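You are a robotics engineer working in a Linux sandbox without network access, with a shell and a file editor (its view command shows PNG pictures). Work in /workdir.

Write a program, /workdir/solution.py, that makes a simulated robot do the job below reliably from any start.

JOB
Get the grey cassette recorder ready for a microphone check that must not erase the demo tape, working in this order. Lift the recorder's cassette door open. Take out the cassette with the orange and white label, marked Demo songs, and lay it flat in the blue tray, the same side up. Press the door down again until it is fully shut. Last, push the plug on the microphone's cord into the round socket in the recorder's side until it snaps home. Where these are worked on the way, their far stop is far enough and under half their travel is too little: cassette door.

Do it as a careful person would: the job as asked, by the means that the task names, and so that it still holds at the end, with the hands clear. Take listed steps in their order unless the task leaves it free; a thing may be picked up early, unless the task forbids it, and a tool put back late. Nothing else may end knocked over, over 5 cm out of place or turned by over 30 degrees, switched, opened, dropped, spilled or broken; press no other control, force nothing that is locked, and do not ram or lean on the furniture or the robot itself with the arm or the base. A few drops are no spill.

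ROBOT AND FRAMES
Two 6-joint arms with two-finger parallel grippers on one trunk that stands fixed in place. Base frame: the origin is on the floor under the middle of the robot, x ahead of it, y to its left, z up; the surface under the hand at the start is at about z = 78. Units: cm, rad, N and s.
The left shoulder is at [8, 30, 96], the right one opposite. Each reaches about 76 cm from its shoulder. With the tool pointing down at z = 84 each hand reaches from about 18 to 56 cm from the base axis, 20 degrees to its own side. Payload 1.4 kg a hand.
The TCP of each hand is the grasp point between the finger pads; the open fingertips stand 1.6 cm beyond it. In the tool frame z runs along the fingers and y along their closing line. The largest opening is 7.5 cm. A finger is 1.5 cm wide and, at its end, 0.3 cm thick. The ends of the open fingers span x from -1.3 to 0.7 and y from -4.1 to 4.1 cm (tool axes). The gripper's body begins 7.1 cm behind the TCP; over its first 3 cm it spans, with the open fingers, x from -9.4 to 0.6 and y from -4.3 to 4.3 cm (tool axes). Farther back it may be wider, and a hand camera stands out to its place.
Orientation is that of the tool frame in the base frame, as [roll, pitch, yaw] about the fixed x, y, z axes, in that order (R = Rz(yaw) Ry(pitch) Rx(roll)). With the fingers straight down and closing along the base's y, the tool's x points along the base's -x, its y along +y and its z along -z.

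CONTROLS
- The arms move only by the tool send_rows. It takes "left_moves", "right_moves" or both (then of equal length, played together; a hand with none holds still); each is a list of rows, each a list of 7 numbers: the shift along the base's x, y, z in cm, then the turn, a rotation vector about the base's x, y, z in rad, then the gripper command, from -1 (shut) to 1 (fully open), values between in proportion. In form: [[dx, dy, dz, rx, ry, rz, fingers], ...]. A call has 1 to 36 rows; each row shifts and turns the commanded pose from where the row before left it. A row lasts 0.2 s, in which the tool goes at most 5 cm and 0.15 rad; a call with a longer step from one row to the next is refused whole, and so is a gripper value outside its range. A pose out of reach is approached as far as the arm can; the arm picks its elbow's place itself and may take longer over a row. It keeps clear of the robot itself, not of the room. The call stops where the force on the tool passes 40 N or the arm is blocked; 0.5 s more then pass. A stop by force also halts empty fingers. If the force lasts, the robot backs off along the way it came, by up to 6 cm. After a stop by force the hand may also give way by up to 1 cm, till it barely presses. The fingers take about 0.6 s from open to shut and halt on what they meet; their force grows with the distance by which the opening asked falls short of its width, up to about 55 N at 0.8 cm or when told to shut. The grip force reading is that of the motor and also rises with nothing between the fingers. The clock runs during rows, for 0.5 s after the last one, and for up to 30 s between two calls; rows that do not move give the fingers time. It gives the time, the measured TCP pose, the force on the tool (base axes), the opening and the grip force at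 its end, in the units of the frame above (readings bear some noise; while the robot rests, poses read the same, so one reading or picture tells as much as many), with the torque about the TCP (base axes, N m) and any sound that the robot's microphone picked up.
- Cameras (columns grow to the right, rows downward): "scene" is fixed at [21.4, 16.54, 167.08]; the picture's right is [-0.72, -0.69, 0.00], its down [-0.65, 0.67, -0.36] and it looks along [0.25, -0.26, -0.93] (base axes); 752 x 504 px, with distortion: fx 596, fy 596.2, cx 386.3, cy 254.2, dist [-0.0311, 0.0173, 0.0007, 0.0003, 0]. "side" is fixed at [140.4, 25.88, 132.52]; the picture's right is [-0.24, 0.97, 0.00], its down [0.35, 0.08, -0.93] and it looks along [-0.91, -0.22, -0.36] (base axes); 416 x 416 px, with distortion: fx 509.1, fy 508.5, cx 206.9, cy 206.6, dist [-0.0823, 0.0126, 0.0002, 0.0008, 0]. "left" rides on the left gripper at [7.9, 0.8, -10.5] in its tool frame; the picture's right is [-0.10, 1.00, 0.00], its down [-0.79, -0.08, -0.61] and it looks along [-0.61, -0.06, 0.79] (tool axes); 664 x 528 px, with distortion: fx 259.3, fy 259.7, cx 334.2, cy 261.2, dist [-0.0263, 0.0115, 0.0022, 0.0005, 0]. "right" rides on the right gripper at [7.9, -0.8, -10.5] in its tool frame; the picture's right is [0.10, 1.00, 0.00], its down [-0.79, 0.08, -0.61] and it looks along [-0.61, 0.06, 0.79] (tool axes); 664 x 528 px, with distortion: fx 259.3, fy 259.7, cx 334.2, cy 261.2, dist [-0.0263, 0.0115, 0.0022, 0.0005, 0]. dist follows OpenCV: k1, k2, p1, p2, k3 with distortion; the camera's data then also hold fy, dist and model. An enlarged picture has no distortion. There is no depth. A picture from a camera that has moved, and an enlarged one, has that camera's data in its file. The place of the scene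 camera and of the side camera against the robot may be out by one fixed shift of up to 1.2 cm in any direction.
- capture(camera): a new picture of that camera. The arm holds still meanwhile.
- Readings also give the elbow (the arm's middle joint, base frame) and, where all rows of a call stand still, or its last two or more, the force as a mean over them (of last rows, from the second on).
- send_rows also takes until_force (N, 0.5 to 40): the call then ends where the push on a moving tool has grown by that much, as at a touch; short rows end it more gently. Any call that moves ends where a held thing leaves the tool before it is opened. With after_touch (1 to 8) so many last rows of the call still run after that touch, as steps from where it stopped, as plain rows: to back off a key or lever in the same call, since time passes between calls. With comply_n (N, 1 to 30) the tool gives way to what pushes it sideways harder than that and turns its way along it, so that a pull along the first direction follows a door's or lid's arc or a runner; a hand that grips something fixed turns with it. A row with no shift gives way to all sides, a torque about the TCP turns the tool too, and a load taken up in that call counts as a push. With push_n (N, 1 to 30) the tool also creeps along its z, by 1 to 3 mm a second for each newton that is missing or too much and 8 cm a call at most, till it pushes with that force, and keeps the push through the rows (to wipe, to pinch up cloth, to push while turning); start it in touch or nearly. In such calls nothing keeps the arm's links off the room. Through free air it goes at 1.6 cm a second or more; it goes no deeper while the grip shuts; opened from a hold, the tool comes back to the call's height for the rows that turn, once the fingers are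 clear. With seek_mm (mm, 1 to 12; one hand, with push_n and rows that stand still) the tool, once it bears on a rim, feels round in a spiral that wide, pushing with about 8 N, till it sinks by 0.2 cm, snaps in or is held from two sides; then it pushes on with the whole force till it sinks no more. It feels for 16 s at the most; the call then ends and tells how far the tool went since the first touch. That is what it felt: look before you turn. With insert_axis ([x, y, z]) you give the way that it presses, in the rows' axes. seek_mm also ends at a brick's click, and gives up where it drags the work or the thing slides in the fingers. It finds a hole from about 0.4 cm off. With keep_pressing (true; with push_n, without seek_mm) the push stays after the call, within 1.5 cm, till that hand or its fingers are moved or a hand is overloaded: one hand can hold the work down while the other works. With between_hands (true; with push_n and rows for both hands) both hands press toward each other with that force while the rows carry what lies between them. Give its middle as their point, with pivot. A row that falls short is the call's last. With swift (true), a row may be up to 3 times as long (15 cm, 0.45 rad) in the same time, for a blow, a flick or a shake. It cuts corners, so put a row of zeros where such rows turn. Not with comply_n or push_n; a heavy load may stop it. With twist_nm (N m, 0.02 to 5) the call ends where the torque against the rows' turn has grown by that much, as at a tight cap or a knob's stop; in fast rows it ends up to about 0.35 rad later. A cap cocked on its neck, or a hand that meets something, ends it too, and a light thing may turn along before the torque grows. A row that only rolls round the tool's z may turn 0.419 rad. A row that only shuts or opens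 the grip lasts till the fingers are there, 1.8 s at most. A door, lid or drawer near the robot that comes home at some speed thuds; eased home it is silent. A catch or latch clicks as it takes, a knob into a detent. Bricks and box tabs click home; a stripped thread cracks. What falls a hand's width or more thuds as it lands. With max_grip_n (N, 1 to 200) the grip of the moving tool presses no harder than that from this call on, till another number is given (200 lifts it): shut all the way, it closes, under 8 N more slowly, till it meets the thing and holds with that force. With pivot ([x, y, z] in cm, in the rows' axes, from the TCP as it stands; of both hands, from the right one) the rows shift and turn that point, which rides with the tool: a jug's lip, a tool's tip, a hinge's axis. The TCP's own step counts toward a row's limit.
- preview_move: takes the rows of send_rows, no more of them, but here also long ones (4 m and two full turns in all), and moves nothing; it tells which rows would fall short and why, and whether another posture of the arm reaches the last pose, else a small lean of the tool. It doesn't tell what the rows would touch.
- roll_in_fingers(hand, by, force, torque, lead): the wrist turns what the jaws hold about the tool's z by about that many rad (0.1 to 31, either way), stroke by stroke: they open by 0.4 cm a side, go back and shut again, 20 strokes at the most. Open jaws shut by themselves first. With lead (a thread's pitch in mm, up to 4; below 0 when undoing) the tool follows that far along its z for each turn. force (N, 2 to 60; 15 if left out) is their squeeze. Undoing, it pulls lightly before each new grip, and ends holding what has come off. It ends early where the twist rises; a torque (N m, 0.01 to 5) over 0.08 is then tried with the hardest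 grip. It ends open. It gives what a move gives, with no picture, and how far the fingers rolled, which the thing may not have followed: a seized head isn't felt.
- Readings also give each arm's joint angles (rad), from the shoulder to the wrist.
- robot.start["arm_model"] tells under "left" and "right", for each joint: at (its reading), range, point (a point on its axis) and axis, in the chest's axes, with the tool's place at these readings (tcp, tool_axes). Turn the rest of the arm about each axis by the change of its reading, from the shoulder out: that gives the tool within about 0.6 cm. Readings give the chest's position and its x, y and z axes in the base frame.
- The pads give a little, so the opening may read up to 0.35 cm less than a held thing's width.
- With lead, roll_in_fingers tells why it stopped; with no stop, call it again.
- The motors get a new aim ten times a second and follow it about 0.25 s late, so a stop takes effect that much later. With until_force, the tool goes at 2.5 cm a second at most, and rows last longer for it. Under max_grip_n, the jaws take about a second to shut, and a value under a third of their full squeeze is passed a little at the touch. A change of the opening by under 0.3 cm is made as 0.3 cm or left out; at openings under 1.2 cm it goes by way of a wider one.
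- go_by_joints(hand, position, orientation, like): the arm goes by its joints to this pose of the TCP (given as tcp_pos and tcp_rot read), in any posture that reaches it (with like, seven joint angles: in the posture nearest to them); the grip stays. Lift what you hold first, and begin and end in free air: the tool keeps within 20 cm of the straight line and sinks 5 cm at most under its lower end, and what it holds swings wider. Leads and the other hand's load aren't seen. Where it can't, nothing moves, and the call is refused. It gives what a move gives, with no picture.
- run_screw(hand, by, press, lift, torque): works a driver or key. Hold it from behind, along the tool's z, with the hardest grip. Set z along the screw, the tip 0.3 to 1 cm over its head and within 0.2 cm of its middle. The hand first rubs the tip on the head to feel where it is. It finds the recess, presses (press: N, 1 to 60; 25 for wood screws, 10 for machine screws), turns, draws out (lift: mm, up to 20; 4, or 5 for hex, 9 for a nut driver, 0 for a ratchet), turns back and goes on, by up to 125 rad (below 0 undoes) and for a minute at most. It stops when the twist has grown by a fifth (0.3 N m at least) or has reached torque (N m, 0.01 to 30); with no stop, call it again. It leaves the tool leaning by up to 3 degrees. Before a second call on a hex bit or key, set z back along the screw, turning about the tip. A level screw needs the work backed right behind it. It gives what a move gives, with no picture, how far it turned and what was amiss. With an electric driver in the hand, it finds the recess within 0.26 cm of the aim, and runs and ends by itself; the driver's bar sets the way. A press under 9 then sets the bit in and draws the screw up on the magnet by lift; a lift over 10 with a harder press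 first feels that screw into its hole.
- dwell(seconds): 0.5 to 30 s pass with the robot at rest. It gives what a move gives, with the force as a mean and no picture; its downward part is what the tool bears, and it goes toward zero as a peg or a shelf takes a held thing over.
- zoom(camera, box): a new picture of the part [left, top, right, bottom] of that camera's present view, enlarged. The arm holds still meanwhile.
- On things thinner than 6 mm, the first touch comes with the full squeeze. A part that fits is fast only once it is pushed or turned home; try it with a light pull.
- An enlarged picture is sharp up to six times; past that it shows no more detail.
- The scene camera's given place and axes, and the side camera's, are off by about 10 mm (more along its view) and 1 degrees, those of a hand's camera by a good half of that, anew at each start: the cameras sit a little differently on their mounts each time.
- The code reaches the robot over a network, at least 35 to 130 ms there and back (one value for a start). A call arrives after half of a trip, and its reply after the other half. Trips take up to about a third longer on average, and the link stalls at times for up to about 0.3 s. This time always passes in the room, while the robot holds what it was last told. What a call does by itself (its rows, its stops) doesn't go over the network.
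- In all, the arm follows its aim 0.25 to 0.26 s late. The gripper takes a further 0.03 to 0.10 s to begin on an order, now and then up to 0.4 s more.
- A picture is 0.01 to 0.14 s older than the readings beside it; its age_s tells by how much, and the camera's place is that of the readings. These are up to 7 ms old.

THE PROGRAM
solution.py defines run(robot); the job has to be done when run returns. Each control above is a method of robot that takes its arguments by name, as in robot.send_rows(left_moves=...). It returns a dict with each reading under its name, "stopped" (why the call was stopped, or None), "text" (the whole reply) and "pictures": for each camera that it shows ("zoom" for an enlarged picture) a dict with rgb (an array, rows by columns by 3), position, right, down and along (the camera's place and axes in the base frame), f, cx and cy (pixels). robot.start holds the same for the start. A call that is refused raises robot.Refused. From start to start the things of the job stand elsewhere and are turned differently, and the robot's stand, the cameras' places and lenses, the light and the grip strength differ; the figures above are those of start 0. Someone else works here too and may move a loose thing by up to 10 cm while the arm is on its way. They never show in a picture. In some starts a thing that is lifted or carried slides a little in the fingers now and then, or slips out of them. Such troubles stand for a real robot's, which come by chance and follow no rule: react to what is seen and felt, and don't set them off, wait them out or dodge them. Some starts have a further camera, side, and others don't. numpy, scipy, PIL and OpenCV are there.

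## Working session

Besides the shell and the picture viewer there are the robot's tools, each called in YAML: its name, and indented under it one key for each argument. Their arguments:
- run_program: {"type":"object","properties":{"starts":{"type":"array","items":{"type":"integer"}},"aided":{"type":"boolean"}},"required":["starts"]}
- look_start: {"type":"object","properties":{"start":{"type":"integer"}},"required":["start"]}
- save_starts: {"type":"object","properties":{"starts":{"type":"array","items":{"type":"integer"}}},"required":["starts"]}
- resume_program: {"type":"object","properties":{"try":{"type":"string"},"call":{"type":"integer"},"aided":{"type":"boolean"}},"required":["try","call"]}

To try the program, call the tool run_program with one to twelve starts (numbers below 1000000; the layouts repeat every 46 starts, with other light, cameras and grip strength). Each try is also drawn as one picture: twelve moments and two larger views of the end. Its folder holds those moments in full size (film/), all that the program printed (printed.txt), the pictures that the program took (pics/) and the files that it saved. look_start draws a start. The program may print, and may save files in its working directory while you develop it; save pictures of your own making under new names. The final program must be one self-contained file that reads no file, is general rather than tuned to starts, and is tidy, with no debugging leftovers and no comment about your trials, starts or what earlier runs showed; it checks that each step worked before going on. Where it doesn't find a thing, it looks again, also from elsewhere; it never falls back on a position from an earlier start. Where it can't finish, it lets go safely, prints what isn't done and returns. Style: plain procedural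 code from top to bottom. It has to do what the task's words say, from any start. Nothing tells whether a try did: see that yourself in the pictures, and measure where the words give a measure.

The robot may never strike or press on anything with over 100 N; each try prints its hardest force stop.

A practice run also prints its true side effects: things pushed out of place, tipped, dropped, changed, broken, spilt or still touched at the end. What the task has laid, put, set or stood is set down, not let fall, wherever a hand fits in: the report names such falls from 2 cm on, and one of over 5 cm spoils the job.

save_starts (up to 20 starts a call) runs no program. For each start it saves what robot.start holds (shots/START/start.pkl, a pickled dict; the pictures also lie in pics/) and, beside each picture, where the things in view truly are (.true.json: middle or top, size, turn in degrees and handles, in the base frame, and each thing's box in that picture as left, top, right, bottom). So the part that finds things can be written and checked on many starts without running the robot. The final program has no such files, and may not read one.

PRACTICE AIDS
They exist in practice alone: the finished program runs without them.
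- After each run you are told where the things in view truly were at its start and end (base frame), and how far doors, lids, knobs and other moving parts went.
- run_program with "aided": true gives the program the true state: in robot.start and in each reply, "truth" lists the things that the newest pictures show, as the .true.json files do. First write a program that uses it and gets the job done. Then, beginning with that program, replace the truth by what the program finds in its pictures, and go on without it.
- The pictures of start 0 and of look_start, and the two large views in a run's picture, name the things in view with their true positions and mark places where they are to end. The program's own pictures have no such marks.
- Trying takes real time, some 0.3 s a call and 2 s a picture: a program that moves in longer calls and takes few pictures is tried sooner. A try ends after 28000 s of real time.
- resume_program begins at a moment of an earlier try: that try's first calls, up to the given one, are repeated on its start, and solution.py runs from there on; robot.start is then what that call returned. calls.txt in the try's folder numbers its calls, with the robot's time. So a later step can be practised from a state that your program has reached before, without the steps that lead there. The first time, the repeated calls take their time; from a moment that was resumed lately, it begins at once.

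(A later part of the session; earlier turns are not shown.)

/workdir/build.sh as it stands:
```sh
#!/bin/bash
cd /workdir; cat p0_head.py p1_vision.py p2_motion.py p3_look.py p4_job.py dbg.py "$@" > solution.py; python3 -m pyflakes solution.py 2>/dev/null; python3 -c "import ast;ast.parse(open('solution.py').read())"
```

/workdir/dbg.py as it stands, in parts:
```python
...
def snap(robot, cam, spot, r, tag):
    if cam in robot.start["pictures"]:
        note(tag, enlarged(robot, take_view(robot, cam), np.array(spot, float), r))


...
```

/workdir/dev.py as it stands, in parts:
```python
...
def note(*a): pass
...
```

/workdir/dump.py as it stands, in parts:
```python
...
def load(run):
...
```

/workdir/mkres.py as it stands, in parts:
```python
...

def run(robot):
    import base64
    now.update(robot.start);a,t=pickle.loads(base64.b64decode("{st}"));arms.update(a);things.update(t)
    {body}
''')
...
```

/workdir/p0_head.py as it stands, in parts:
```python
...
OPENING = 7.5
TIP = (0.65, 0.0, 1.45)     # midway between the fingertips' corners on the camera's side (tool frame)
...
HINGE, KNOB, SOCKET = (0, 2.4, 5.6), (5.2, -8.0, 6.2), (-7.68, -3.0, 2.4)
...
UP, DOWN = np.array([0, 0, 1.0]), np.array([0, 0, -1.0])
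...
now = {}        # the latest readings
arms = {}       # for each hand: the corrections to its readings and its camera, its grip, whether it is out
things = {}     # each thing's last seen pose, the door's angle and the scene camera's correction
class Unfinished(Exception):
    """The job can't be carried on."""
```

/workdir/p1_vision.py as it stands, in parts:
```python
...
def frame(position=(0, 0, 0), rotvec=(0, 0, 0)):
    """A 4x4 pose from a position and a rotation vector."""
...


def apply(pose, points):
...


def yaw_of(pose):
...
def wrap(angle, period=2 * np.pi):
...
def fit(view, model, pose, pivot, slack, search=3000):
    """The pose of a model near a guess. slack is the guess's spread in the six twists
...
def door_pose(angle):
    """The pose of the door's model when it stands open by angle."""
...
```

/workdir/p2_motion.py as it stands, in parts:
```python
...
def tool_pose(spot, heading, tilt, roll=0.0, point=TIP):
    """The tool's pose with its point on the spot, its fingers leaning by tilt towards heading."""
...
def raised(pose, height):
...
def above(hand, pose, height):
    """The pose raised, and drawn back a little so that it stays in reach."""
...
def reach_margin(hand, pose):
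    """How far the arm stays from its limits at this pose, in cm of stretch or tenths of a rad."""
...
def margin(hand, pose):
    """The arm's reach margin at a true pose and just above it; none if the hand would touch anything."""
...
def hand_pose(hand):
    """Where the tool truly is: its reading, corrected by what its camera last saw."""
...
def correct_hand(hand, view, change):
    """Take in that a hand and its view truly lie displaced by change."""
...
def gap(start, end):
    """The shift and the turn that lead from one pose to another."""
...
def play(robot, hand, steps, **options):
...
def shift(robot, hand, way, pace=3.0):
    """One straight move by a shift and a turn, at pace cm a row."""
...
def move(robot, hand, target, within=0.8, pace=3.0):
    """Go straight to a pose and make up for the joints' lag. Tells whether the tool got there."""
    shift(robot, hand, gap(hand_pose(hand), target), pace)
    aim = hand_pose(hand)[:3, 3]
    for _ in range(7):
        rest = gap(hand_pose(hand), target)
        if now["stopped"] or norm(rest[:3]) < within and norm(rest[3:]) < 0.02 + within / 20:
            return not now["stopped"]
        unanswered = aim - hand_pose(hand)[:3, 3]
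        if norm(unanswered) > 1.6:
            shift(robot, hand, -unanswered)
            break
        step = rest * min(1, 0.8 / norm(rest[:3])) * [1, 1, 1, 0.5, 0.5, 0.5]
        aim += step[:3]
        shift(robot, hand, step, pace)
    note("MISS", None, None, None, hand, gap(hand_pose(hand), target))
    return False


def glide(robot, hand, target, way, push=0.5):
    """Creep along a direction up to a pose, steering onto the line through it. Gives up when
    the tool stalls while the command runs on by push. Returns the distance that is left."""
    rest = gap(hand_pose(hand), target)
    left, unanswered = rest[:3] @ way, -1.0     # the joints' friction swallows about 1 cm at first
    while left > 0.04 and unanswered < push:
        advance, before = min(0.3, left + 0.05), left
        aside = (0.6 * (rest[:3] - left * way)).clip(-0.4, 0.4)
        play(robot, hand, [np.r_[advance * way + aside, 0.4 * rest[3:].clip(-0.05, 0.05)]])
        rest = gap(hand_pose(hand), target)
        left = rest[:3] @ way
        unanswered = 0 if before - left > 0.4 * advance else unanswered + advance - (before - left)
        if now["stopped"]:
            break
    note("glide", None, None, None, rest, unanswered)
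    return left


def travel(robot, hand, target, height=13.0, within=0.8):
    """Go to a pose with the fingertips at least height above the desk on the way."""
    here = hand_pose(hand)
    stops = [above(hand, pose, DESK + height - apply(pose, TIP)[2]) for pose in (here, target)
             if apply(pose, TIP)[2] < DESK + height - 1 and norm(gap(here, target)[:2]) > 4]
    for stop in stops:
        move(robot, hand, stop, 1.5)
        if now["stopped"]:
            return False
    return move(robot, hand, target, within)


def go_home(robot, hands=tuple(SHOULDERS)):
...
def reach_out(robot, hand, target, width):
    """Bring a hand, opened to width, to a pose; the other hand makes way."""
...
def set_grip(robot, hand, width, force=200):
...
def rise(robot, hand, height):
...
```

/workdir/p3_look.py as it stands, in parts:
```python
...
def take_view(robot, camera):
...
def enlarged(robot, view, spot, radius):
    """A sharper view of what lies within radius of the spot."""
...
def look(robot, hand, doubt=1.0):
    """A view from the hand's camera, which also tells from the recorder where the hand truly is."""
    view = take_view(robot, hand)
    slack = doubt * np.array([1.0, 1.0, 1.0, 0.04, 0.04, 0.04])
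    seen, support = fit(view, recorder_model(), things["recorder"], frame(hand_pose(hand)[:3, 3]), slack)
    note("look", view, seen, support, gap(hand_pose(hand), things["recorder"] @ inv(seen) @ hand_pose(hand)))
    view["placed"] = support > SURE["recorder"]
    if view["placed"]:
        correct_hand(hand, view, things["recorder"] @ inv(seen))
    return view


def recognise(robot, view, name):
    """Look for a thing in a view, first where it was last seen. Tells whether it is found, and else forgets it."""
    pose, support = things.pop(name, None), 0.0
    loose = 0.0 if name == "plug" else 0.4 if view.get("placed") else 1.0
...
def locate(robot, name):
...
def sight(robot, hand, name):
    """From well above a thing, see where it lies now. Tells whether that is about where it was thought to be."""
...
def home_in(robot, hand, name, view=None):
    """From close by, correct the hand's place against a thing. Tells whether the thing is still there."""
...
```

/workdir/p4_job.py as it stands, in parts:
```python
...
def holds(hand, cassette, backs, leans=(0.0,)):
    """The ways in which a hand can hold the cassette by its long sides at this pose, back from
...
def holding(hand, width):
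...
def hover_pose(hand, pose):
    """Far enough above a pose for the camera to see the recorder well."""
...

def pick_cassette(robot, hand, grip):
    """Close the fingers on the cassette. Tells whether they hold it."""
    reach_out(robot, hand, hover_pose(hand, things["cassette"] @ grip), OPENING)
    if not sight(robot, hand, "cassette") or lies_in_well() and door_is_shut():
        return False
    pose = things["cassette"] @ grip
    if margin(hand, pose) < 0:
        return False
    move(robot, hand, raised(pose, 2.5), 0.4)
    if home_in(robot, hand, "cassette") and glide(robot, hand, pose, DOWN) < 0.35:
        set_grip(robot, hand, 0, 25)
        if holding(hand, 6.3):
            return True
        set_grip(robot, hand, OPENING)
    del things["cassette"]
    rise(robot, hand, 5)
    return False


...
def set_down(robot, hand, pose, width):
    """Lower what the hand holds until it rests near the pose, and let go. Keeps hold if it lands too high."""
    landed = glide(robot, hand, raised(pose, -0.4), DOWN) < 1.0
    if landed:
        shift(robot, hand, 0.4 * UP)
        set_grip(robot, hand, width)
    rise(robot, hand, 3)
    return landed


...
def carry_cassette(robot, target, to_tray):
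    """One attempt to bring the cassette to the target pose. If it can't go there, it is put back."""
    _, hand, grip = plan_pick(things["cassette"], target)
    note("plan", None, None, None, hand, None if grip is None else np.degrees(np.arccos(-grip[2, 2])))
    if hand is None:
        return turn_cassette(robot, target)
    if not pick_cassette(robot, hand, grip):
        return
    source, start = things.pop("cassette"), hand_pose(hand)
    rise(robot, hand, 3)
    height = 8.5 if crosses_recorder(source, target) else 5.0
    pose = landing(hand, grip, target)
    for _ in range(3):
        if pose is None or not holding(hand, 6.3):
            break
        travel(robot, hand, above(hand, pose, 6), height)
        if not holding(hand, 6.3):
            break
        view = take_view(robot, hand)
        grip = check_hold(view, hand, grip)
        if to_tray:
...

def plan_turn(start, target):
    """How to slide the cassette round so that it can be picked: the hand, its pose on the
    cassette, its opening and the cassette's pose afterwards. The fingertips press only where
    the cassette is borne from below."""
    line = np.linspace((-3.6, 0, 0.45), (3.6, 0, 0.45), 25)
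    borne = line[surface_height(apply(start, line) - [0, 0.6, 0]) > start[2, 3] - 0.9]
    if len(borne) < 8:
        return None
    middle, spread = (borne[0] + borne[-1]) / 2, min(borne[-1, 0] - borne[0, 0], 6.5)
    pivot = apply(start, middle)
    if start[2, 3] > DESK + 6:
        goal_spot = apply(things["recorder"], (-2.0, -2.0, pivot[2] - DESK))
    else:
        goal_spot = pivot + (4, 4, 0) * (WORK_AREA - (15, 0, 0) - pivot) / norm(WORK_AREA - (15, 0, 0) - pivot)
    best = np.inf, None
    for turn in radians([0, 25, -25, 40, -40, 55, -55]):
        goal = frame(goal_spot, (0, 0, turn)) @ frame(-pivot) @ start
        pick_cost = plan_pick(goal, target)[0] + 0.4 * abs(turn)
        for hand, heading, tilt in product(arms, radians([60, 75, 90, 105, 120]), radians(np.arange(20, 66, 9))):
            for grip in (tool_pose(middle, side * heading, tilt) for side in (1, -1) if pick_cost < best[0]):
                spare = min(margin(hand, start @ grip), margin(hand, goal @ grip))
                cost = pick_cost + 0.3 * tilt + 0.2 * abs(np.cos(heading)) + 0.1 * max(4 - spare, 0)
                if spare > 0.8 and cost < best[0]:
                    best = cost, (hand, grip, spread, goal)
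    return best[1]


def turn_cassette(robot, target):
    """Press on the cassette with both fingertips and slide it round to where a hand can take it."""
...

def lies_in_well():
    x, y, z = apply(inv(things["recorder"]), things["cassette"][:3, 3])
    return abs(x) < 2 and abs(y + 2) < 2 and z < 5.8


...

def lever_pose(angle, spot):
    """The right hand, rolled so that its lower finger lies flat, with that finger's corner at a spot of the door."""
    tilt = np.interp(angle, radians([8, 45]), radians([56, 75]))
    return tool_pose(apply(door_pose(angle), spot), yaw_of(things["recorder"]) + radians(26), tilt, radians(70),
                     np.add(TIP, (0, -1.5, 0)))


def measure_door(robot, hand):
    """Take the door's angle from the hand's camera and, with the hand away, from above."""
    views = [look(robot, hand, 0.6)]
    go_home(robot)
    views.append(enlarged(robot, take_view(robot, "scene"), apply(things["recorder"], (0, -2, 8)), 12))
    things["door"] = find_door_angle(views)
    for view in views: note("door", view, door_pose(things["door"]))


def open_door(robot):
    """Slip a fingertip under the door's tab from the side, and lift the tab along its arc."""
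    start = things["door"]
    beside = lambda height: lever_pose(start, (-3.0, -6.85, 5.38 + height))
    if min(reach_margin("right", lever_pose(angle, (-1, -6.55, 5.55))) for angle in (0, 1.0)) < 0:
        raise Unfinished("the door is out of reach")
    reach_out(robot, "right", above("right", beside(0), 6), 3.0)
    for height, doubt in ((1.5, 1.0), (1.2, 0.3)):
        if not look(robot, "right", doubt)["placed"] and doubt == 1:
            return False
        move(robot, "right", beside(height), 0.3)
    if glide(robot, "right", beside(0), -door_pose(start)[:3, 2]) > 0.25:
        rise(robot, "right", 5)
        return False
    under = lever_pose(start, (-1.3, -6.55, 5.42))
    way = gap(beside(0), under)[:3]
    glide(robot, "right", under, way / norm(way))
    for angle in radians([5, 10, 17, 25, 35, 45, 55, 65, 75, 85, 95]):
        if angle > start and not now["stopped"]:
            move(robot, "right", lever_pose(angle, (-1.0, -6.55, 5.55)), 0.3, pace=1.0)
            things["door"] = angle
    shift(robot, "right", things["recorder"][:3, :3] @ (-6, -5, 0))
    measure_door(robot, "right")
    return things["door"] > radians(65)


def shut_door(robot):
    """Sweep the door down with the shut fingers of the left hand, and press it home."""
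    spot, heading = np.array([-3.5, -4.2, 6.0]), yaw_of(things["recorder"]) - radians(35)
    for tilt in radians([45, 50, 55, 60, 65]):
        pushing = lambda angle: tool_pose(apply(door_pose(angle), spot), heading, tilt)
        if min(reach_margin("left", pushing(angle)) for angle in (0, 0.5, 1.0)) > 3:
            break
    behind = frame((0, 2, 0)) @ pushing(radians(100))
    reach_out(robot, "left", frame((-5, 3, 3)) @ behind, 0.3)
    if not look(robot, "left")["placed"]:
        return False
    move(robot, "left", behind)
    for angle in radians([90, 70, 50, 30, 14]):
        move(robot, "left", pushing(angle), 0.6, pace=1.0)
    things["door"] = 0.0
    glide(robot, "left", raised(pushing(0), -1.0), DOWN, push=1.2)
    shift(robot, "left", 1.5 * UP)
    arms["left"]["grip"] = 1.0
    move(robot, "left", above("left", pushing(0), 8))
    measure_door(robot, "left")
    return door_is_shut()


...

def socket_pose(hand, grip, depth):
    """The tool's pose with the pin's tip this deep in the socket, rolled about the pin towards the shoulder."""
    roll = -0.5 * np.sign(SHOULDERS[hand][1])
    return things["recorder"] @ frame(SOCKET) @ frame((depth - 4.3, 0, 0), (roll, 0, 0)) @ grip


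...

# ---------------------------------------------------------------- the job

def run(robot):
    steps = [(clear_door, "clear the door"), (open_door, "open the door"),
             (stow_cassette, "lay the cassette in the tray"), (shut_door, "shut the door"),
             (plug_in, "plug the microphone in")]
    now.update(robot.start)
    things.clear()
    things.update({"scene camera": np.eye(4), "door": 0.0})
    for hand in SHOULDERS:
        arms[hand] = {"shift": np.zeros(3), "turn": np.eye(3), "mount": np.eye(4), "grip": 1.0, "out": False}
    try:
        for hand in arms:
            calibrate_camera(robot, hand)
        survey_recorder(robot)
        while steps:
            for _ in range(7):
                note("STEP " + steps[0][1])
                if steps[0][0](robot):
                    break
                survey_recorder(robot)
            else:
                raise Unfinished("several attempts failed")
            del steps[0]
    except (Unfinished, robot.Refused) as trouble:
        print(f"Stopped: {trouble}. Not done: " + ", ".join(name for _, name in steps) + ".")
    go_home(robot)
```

```bash
cd /workdir; cat > t17.py <<'E'
from dev import *
recs=[(54,10),(54,15),(59,10),(59,15),(64,0),(64,10),(69,5)]
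for r in recs:
    things['recorder']=frame((*r,78));o=str(r)
    for hand,sg in(('right',1),('left',-1)):
      for back in(3.3,4.2):
        row=[]
        for need in(0.3,1.0,2.0):
            best=None
            for y in range(30,120,2):
                c=frame((r[0],r[1]-2,84.45),(0,0,sg*radians(y)))
                m=max(reach_margin(hand,raised(c@tool_pose((-back,0,-.3),0,radians(t)),1.5)) for t in(45,55,60,65,70))
                if m>need: best=y
            row.append(best)
        o+=f' {hand[0]}{back}:{row}'
    print(o)
for s in range(36):
    D={t['name']:t for t in truth(s)}
    c=D['cassette tape'];y=c.get('turn',c.get('yaw'))
    if 55<y%180<125: print(s,c['centre'],y%180)
E
time timeout 500 python3 t17.py
```

```text
(54, 10) r3.3:[102, 100, 98] r4.2:[102, 100, 98] l3.3:[100, 98, 96] l4.2:[100, 98, 96]
(54, 15) r3.3:[100, 98, 96] r4.2:[100, 98, 96] l3.3:[100, 98, 96] l4.2:[98, 96, 94]
(59, 10) r3.3:[92, 90, 88] r4.2:[92, 92, 90] l3.3:[90, 90, 88] l4.2:[90, 88, 88]
(59, 15) r3.3:[90, 88, 86] r4.2:[90, 88, 86] l3.3:[88, 86, 86] l4.2:[88, 86, 84]
(64, 0) r3.3:[84, 82, 80] r4.2:[84, 82, 80] l3.3:[84, 82, 80] l4.2:[84, 82, 80]
(64, 10) r3.3:[82, 80, 76] r4.2:[82, 80, 78] l3.3:[82, 82, 80] l4.2:[82, 82, 80]
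(69, 5) r3.3:[70, 68, 66] r4.2:[72, 70, 68] l3.3:[74, 72, 68] l4.2:[74, 72, 70]
6 [58.9, 6.9, 84.5] 105.0
9 [68.9, 2.1, 84.5] 65.0
15 [54.5, 7.7, 84.5] 91.0
18 [59.2, 12.0, 84.5] 92.0
19 [66.3, 7.9, 84.5] 108.0
23 [67.3, 3.0, 84.5] 100.0
24 [61.8, 12.8, 84.5] 92.0
28 [59.9, 6.9, 84.5] 115.0
29 [55.3, 3.9, 84.5] 76.0
30 [55.2, 8.0, 84.5] 82.0
31 [51.7, 8.2, 84.5] 83.0
34 [58.3, 12.2, 84.5] 74.0
35 [62.1, 7.7, 84.5] 97.0
real	0m2.425s
user	0m2.514s
sys	0m0.068s
```

```bash
cd /workdir; python3 - <<'E'
import re
def sub(f,a,b):
    s=open(f).read();assert s.count(a)==1,(f,a,s.count(a));open(f,'w').write(s.replace(a,b))
def cut(f,start,end,new):
    s=open(f).read();i=s.index(start);j=s.index(end,i+1);open(f,'w').write(s[:i]+new+s[j:])
cut('p2_motion.py','def glide(','def travel(','''def snapped():
    return "snap" in str(now.get("heard"))


def glide(robot, hand, target, way, push=1.0):
    """Creep along a direction up to a pose, steering onto the line through it. Ends early at a snap, or
    where the tool stalls while the command runs on by push, and then eases off. Returns the distance left."""
    rest = gap(hand_pose(hand), target)
    left, lead = rest[:3] @ way, -rest
    unanswered = -0.7       # the joints' friction swallows this much at first
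    while left > 0.04 and unanswered < push:
        advance, before = min(0.3, left + 0.05), left
        aside = (0.6 * (rest[:3] - left * way)).clip(-0.4, 0.4)
        step = np.r_[advance * way + aside, 0.4 * rest[3:].clip(-0.05, 0.05)]
        play(robot, hand, [step])
        rest, lead = gap(hand_pose(hand), target), lead + step
        left = rest[:3] @ way
        unanswered = 0 if before - left > 0.4 * advance else unanswered + advance - (before - left)
        if push > 2: note("push", None, None, None, rest, lead + rest, unanswered)
        if now["stopped"] or snapped() or way @ now[hand + "_contact_force"] < -30:
            break
    lead += rest
    note("glide", None, None, None, rest, lead, unanswered)
    if not now["stopped"] and (left > 0.04 or push > 2) and lead[:3] @ way > 1:
        heard_then = now.get("heard")
        shift(robot, hand, -lead * (1 - 0.5 / norm(lead[:3])), pace=1.0)
        now["heard"] = now.get("heard") or heard_then
    return left


''')
sub('p3_look.py','''    slack = doubt * np.array([1.0, 1.0, 1.0, 0.04, 0.04, 0.04])
''','''    first = not arms[hand]["placed"]
    slack = np.repeat([1.7 if first else doubt, 0.04 * doubt], 3)
''')
sub('p3_look.py','''        correct_hand(hand, view, things["recorder"] @ inv(seen))
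    return view
''','''        correct_hand(hand, view, things["recorder"] @ inv(seen))
        arms[hand]["placed"] = True
        for arm in arms.values():
            if not arm["placed"]:       # the scene camera's error is common to both hands
                arm["shift"] = 0.6 * arms[hand]["shift"]
    return view
''')
sub('p4_job.py','"grip": 1.0, "out": False}','"grip": 1.0,\n                      "out": False, "placed": False}')
sub('dev.py','"out": False}','"out": False, "placed": False}')
sub('p4_job.py','''        shift(robot, hand, 0.4 * UP)
        set_grip(robot, hand, width)''','''        set_grip(robot, hand, width)''')
cut('p4_job.py','def plan_turn(','def lies_in_well','''def turn_cassette(robot):
    """Where no hand can line up with the cassette, grip it askew and turn it on the spot."""
    start, best = things["cassette"], (0.5, None)
    for hand, end, skew, tilt in product(arms, (0, np.pi), np.arange(-0.28, 0.29, 0.07), radians([35, 45, 55, 60, 65])):
        grip = frame(rotvec=(0, 0, end)) @ frame((-2.5, 0, 0), (0, 0, skew)) @ tool_pose((0.5, 0, -0.3), 0, tilt)
        turned = start @ frame(rotvec=(0, 0, 0.55 * np.sign(skew)))
        spare = min(margin(hand, start @ grip), margin(hand, turned @ grip), 2.5)
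        if abs(skew) > 0.03 and spare > 0.5:
            best = max(best, (spare + 2 - 7 * abs(skew), (hand, grip, skew)), key=lambda plan: plan[0])
    if best[1] is None:
        raise Unfinished("the cassette lies out of reach")
    hand, grip, skew = best[1]
    note("turn", None, None, None, hand, skew, np.degrees(np.arccos(-grip[2, 2])), best[0])
    if pick_cassette(robot, hand, grip, widest=7.25):
        start, held = things.pop("cassette"), hand_pose(hand)
        for share in (0.33, 0.67, 1.0):
            turn = start @ frame((0, 0, 0.3), (0, 0, 0.55 * share * np.sign(skew))) @ inv(start)
            move(robot, hand, turn @ held, 0.5, pace=1.0)
            note("turning", take_view(robot, hand))
        glide(robot, hand, raised(turn @ held, -0.3), DOWN)
        set_grip(robot, hand, OPENING)
        rise(robot, hand, 6)


''')
sub('p4_job.py','return turn_cassette(robot, target)','return turn_cassette(robot)')
sub('p4_job.py','def pick_cassette(robot, hand, grip):','def pick_cassette(robot, hand, grip, widest=6.65):')
sub('p4_job.py','''        if holding(hand, 6.3):
            return True
        set_grip''','''        note("gripped")
        if 5.95 < now[hand + "_width"] < widest:
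            return True
        set_grip''')
cut('p4_job.py','def lever_pose(','def measure_door','''def lever_pose(angle, spot, width):
    """The right hand, rolled so that its lower finger lies flat, with that finger's corner at a spot of the door."""
    tilt = np.interp(angle, radians([8, 45]), radians([56, 75]))
    return tool_pose(apply(door_pose(angle), spot), yaw_of(things["recorder"]) + radians(26), tilt, radians(70),
                     np.add(TIP, (0, -width / 2, 0)))


''')
cut('p4_job.py','def open_door(','def shut_door','''def lift_tab(robot):
    """Slip a fingertip under the door's tab from the side, and lift the door ajar. Tells whether it got there."""
    beside, under = lever_pose(0, (-3.0, -6.85, 5.38), 3.0), lever_pose(0, (-1.3, -6.55, 5.42), 3.0)
    move(robot, "right", raised(beside, 1.5), 0.3)
    look(robot, "right", 0.3)
    move(robot, "right", raised(beside, 1.2), 0.3)
    way = gap(beside, under)[:3] / norm(gap(beside, under)[:3])
    if glide(robot, "right", beside, DOWN) > 0.25 or glide(robot, "right", under, way) > 0.7:
        move(robot, "right", raised(beside, 0.2), 0.5)
        rise(robot, "right", 5)
        return False
    for angle in radians([5, 10, 17, 25, 35]):
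        move(robot, "right", lever_pose(angle, (-1.0, -6.55, 5.55), 3.0), 0.35, pace=1.0)
    move(robot, "right", lever_pose(radians(30), (-2.5, -9.0, 5.5), 3.0), pace=1.0)
    things["door"] = radians(35)
    return True


def open_door(robot):
    """Lift the door by its tab; then reach under it with shut fingers and swing it up to its stop."""
    sweep = [(20, -8.5), (20, -4.6), (35, -4.6), (50, -4.6), (65, -4.6), (78, -4.6), (90, -4.6), (99, -4.6)]
    sweep = [lever_pose(radians(angle), (-1.5, y, 5.55), 0.3) for angle, y in sweep]
    reach_out(robot, "right", above("right", lever_pose(0, (-3.0, -6.85, 5.38), 3.0), 6), 3.0)
    if not look(robot, "right")["placed"]:
        return False
    if min(reach_margin("right", frame(-arms["right"]["shift"]) @ pose) for pose in sweep) < -0.5:
        raise Unfinished("the door is out of reach")
    if things["door"] > radians(32) or lift_tab(robot):
        set_grip(robot, "right", 0.3)
        for pose in sweep:
            if not move(robot, "right", pose, 0.5, pace=1.0) and now["stopped"]:
                break
            note("sweep", None, None, None, gap(hand_pose("right"), pose))
        things["door"] = radians(99)
        shift(robot, "right", things["recorder"][:3, :3] @ (0, -4, 0), pace=1.0)
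        shift(robot, "right", things["recorder"][:3, :3] @ (-6, -2, 1))
    measure_door(robot, "right")
    return things["door"] > radians(88)


''')
sub('p4_job.py','''    glide(robot, "left", raised(pushing(0), -1.0), DOWN, push=1.2)
    shift(robot, "left", 1.5 * UP)
''','''    glide(robot, "left", raised(pushing(0), -1.0), DOWN, push=1.5)
    shift(robot, "left", 1.5 * UP)
''')
cut('p4_job.py','def socket_pose(','# ---------------------------------------------------------------- the job','''def socket_pose(grip, depth):
    """The left tool's pose with the pin's tip this deep in the socket, rolled about the pin towards the shoulder."""
    return things["recorder"] @ frame(SOCKET) @ frame((depth - 4.3, 0, 0), (-0.6, 0, 0)) @ grip


def pick_plug(robot, grip):
    """Take the plug by its barrel and lift it. Tells whether the left hand holds it."""
    if margin("left", things["plug"] @ grip) < 0:
        raise Unfinished("the plug is out of reach")
    reach_out(robot, "left", hover_pose("left", things["plug"] @ grip), OPENING)
    if not sight(robot, "left", "plug"):
        return False
    pose = things["plug"] @ grip
    arms["left"]["grip"] = 0.0
    move(robot, "left", raised(pose, 2.5), 0.4)
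    view = enlarged(robot, take_view(robot, "left"), apply(things["plug"], (1, 0, 0)), 4.5)
    if home_in(robot, "left", "plug", view) and glide(robot, "left", pose, DOWN) < 0.3:
        set_grip(robot, "left", 0)
    rise(robot, "left", 2.5)
    return holding("left", 1.05)


def hold_recorder(robot):
    """Press the recorder on the desk by its shut door, with the right hand. Tells whether it is held."""
    poses = [things["recorder"] @ tool_pose((x, -4.3, 6.0), radians(50), tilt, radians(20))
             for x, tilt in product((0.5, -2, -4), radians([50, 57, 64]))]
    pose = max(poses, key=lambda option: min(margin("right", option), 2.5))
    arms["right"].update(out=True, grip=1.0)
    travel(robot, "right", above("right", pose, 7))
    if not look(robot, "right")["placed"]:
        return False
    arms["right"]["grip"] = -1.0
    move(robot, "right", raised(pose, 1.5), 0.5)
    if abs(glide(robot, "right", raised(pose, -1.0), DOWN) - 1.0) > 0.7:
        return False
    play(robot, "right", np.zeros((8, 6)), push_n=16, insert_axis=[0.0, 0.0, -1.0], keep_pressing=True)
    note("pressing", None, None, None, gap(hand_pose("right"), pose), now["text"][:300])
    snap(robot, "scene", pose[:3, 3], 20, "both")
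    snap(robot, "side", pose[:3, 3], 20, "both")
    return not now["stopped"]


def aim_pin(robot, grip):
    """Before the socket, see where the hole and the pin truly are. Returns the tool's pose on the plug, or None."""
    move(robot, "left", socket_pose(grip, -2.2) @ frame((0, 0.3, 0)), 0.25, pace=1.5)   # the hole shows between the fingers
    hole = things["recorder"] @ frame(SOCKET)
    view = enlarged(robot, take_view(robot, "left"), hole[:3, 3], 3.0)
    seen, support = fit(view, socket_outline, things["recorder"], hole, (0.1, 0.35, 0.35, 0.02, 0, 0), search=1000)
    note("socket", view, seen, support, gap(hole, seen @ frame(SOCKET)))
    if support < 0.3:
        return None
    correct_hand("left", view, things["recorder"] @ inv(seen))
    plug = hand_pose("left") @ inv(grip)
    seen, support = fit(view, pin_outline, plug, plug, (0.15, 0.05, 0.1, 0, 0.08, 0.03), search=1000)
    note("pin", view, seen, support, gap(np.eye(4), inv(plug) @ seen))
    return inv(seen) @ hand_pose("left") if support > 0.25 else grip


def push_plug_home(robot, grip):
    """Tells whether the plug snapped in; if not, it is drawn out again."""
    inward = things["recorder"][:3, 0]
    if glide(robot, "left", socket_pose(grip, 1.2), inward, push=1.2) < 0.5:
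        glide(robot, "left", socket_pose(grip, 3.3), inward, push=7)
        if snapped():
            return True
    glide(robot, "left", socket_pose(grip, -1.5), -inward, push=4)
    return False


def plug_in(robot):
    locate(robot, "plug")
    grip, home = tool_pose((-0.3, 0, -0.42), 0, radians(35)), False
    if pick_plug(robot, grip):
        move(robot, "left", raised(socket_pose(grip, -3), 5))
        held = hold_recorder(robot)
        for _ in range(3):
            if home or not held or not holding("left", 1.05):
                break
            move(robot, "left", raised(socket_pose(grip, -3), 5))
            look(robot, "left", 0.6)
            aimed = aim_pin(robot, grip)
            home = aimed is not None and push_plug_home(robot, aimed)
        note("pushed", None, None, None, now["text"][:300])
        rise(robot, "right", 6)
        go_home(robot, ["right"])
        if not home and holding("left", 1.05):
            move(robot, "left", raised(things["plug"] @ grip, 2.0), 0.4, pace=1.5)
            glide(robot, "left", things["plug"] @ grip, DOWN)
    things.pop("plug", None)
    if arms["left"]["grip"] < 0.5:
        set_grip(robot, "left", 3.0)
        rise(robot, "left", 7)
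    return home and is_plugged_in(robot)


def is_plugged_in(robot):
    set_grip(robot, "left", OPENING)
    home = things["recorder"] @ frame(SOCKET) @ frame((-1.8, 0, 0))
    view = enlarged(robot, look(robot, "left", 0.6), home[:3, 3], 4.5)
    seen, support = fit(view, plug_outline, home, home, (0.3, 0.2, 0.2, 0, 0.05, 0.05), search=400)
    note("plug home", view, seen, support, gap(home, seen))
    go_home(robot)
    snap(robot, "scene", home[:3, 3], 6, "plug end")
    return True


''')
sub('p4_job.py','range(7)','range(3)')
E
./build.sh; cat > t18.py <<'E'
from dev import *
recs=[(59,15),(64,0),(64,10),(69,5)]
class Stop(Exception): pass
def pick_cassette(robot,hand,grip,widest): raise Stop(hand[0]+str(int(round(np.degrees(wrap(np.arctan2(-grip[0,1],grip[1,1]),np.pi))))))
for r in recs:
  for dx in(0,2.5):
    things['recorder']=frame((*r,78));o=f'{r} {dx}: '
    for y in range(62,120,4):
        c=things['cassette']=frame((r[0]+dx,r[1]-2,84.45),(0,0,radians(y)))
        if any(holds(h,c,[2,3.3]) for h in arms): o+=' .';continue
        try: turn_cassette(None)
        except Stop as e: o+=f' {y}:{e}'
        except Unfinished: o+=f' {y}:X'
    print(o)
E
time timeout 500 python3 t18.py
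```

```text
Traceback (most recent call last):
  File "/workdir/t18.py", line 11, in <module>
    try: turn_cassette(None)
         ~~~~~~~~~~~~~^^^^^^
  File "<string>", line 164, in turn_cassette
  File "<string>", line 48, in pick_cassette
  File "<string>", line 164, in reach_out
  File "<string>", line 142, in travel
  File "<string>", line 55, in hand_pose
  File "<string>", line 50, in read_pose
KeyError: 'right_tcp_pos'

real	0m0.665s
user	0m0.751s
sys	0m0.055s
```

```bash
cd /workdir; sed -i 's/^from dev import \*/exec(open("dev.py").read())/' t18.py; time timeout 500 python3 t18.py; python3 - <<'E'
s=open('/workdir/mkres.py').read()
s=s.replace("arms.update(a);","arms.update(a);[x.setdefault('placed',True) for x in arms.values()];")
open('/workdir/mkres.py','w').write(s)
E
python3 mkres.py 015_start13 95 "print(plug_in(robot))"
```

```text
(59, 15) 0:  . . . . . . 86:r-8 90:l8 . . . . . . .
(59, 15) 2.5:  . . . . 78:r-8 82:r-16 86:r-16 90:l16 94:l8 . . . . . .
(64, 0) 0:  . . . . . 82:r-8 86:r-12 90:r-16 94:l12 98:l8 . . . . .
(64, 0) 2.5:  . . . . 78:r-12 82:r-16 86:r-16 90:X 94:l16 98:l16 102:l12 . . . .
(64, 10) 0:  . . . . 78:r-12 82:r-16 86:r-16 90:l16 94:l12 98:l8 . . . . .
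(64, 10) 2.5:  . 66:r-8 70:r-12 74:r-16 78:r-16 82:X 86:X 90:l16 94:l16 98:l12 102:l8 . . . .
(69, 5) 0:  . 66:r-12 70:r-16 74:r-16 78:X 82:X 86:X 90:X 94:X 98:l16 102:l12 106:l8 110:l16 . .
(69, 5) 2.5:  62:r-16 66:r-16 70:X 74:X 78:X 82:X 86:X 90:X 94:X 98:X 102:X 106:X 110:X 114:X 118:X
runs/015_start13 ['343']
real	0m6.969s
user	0m7.095s
sys	0m0.056s
```

resume_program:
  try: "015_start13"
  call: 343

```text
start 13: the program ran to its end; ended at 549 s after 239 calls; force stops 0; side effects: none; picture: runs/016_start13/film.png
truly, at the start (base frame, cm): cassette door middle [54.0, 7.6, 83.8], turned to -0.0 degrees (shut 0.0, open 100.0); cassette tape middle [54.0, 8.0, 84.5], turned 0.0 degrees; blue battery tray middle [51.8, -19.7, 78.7], turned -33.0 degrees; microphone plug middle [37.2, 10.1, 78.6], turned -100.0 degrees; recorder microphone socket middle [46.5, 7.0, 80.4], turned -90.0 degrees; microphone cord middle [35.6, 29.4, 79.0]; recorder mains cord middle [60.9, 24.1, 81.5]; usb stick middle [60.6, -32.5, 78.4], turned 90.0 degrees; usb stick middle [60.6, -36.0, 78.4], turned 90.0 degrees; cassette recorder middle [54.0, 10.0, 80.5], turned 0.0 degrees; rechargeable battery middle [64.0, -27.0, 78.7], turned -180.0 degrees; tempo weight middle [60.4, 46.7, 92.2], slid to 4.0 (shut 0.0, open 8.5); metronome catch middle [58.4, 48.4, 81.5], slid to 1.59 (shut 0.0, open 1.6); rechargeable battery middle [64.0, -23.0, 78.7], turned -180.0 degrees; microphone middle [48.6, 52.8, 79.9], turned 145.0 degrees; rechargeable battery middle [64.0, -20.0, 78.7], turned -180.0 degrees
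truly, at the end (base frame, cm): cassette door middle [54.1, 7.6, 83.8], turned to -0.0 degrees (shut 0.0, open 100.0); cassette tape middle [51.6, -20.1, 78.8], turned -32.0 degrees; blue battery tray middle [51.4, -19.9, 78.7], turned -32.0 degrees; microphone plug middle [37.1, 10.4, 78.6], turned -86.0 degrees; recorder microphone socket middle [46.6, 7.0, 80.4], turned -90.0 degrees; recorder record button middle [49.0, -0.6, 83.2], slid to -0.0 (shut 0.0, open 0.3); cassette recorder middle [54.1, 10.0, 80.5], turned 0.0 degrees; microphone cord middle [38.4, 26.7, 78.4]; recorder play button middle [52.4, -0.6, 83.2], slid to -0.0 (shut 0.0, open 0.3); recorder rewind button middle [55.8, -0.6, 83.2], slid to -0.0 (shut 0.0, open 0.3); recorder volume knob middle [59.3, 2.0, 83.7], turned to 135.0 degrees (shut 0.0, open 270.0); recorder stop button middle [59.2, -0.6, 83.2], slid to -0.0 (shut 0.0, open 0.3); recorder mains cord middle [61.0, 24.2, 81.5]; usb stick middle [60.6, -32.5, 78.4], turned 90.0 degrees; usb stick middle [60.6, -36.0, 78.4], turned 90.0 degrees; rechargeable battery middle [64.0, -27.0, 78.7], turned -180.0 degrees
truly, parts that move: cassette door turns from 0 (shut) to 100 (open) degrees: -0 at the start, -0 to 96.2 on the way, -0 at the end; tempo weight slides from 0 (shut) to 85 (open) mm: 40 at the start, 40 to 40 on the way, 40 at the end; metronome catch slides from 0 (shut) to 16 (open) mm: 15.9 at the start, 15.9 to 15.9 on the way, 15.9 at the end; recorder record button slides from 0 (shut) to 3 (open) mm: -0 at the start, -0 to -0 on the way, -0 at the end; recorder play button slides from 0 (shut) to 3 (open) mm: -0 at the start, -0 to -0 on the way, -0 at the end; recorder rewind button slides from 0 (shut) to 3 (open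) mm: -0 at the start, -0 to -0 on the way, -0 at the end; recorder volume knob turns from 0 (shut) to 270 (open) degrees: 135 at the start, 135 to 135 on the way, 135 at the end; recorder stop button slides from 0 (shut) to 3 (open) mm: -0 at the start, -0 to -0 on the way, -0 at the end
False
```

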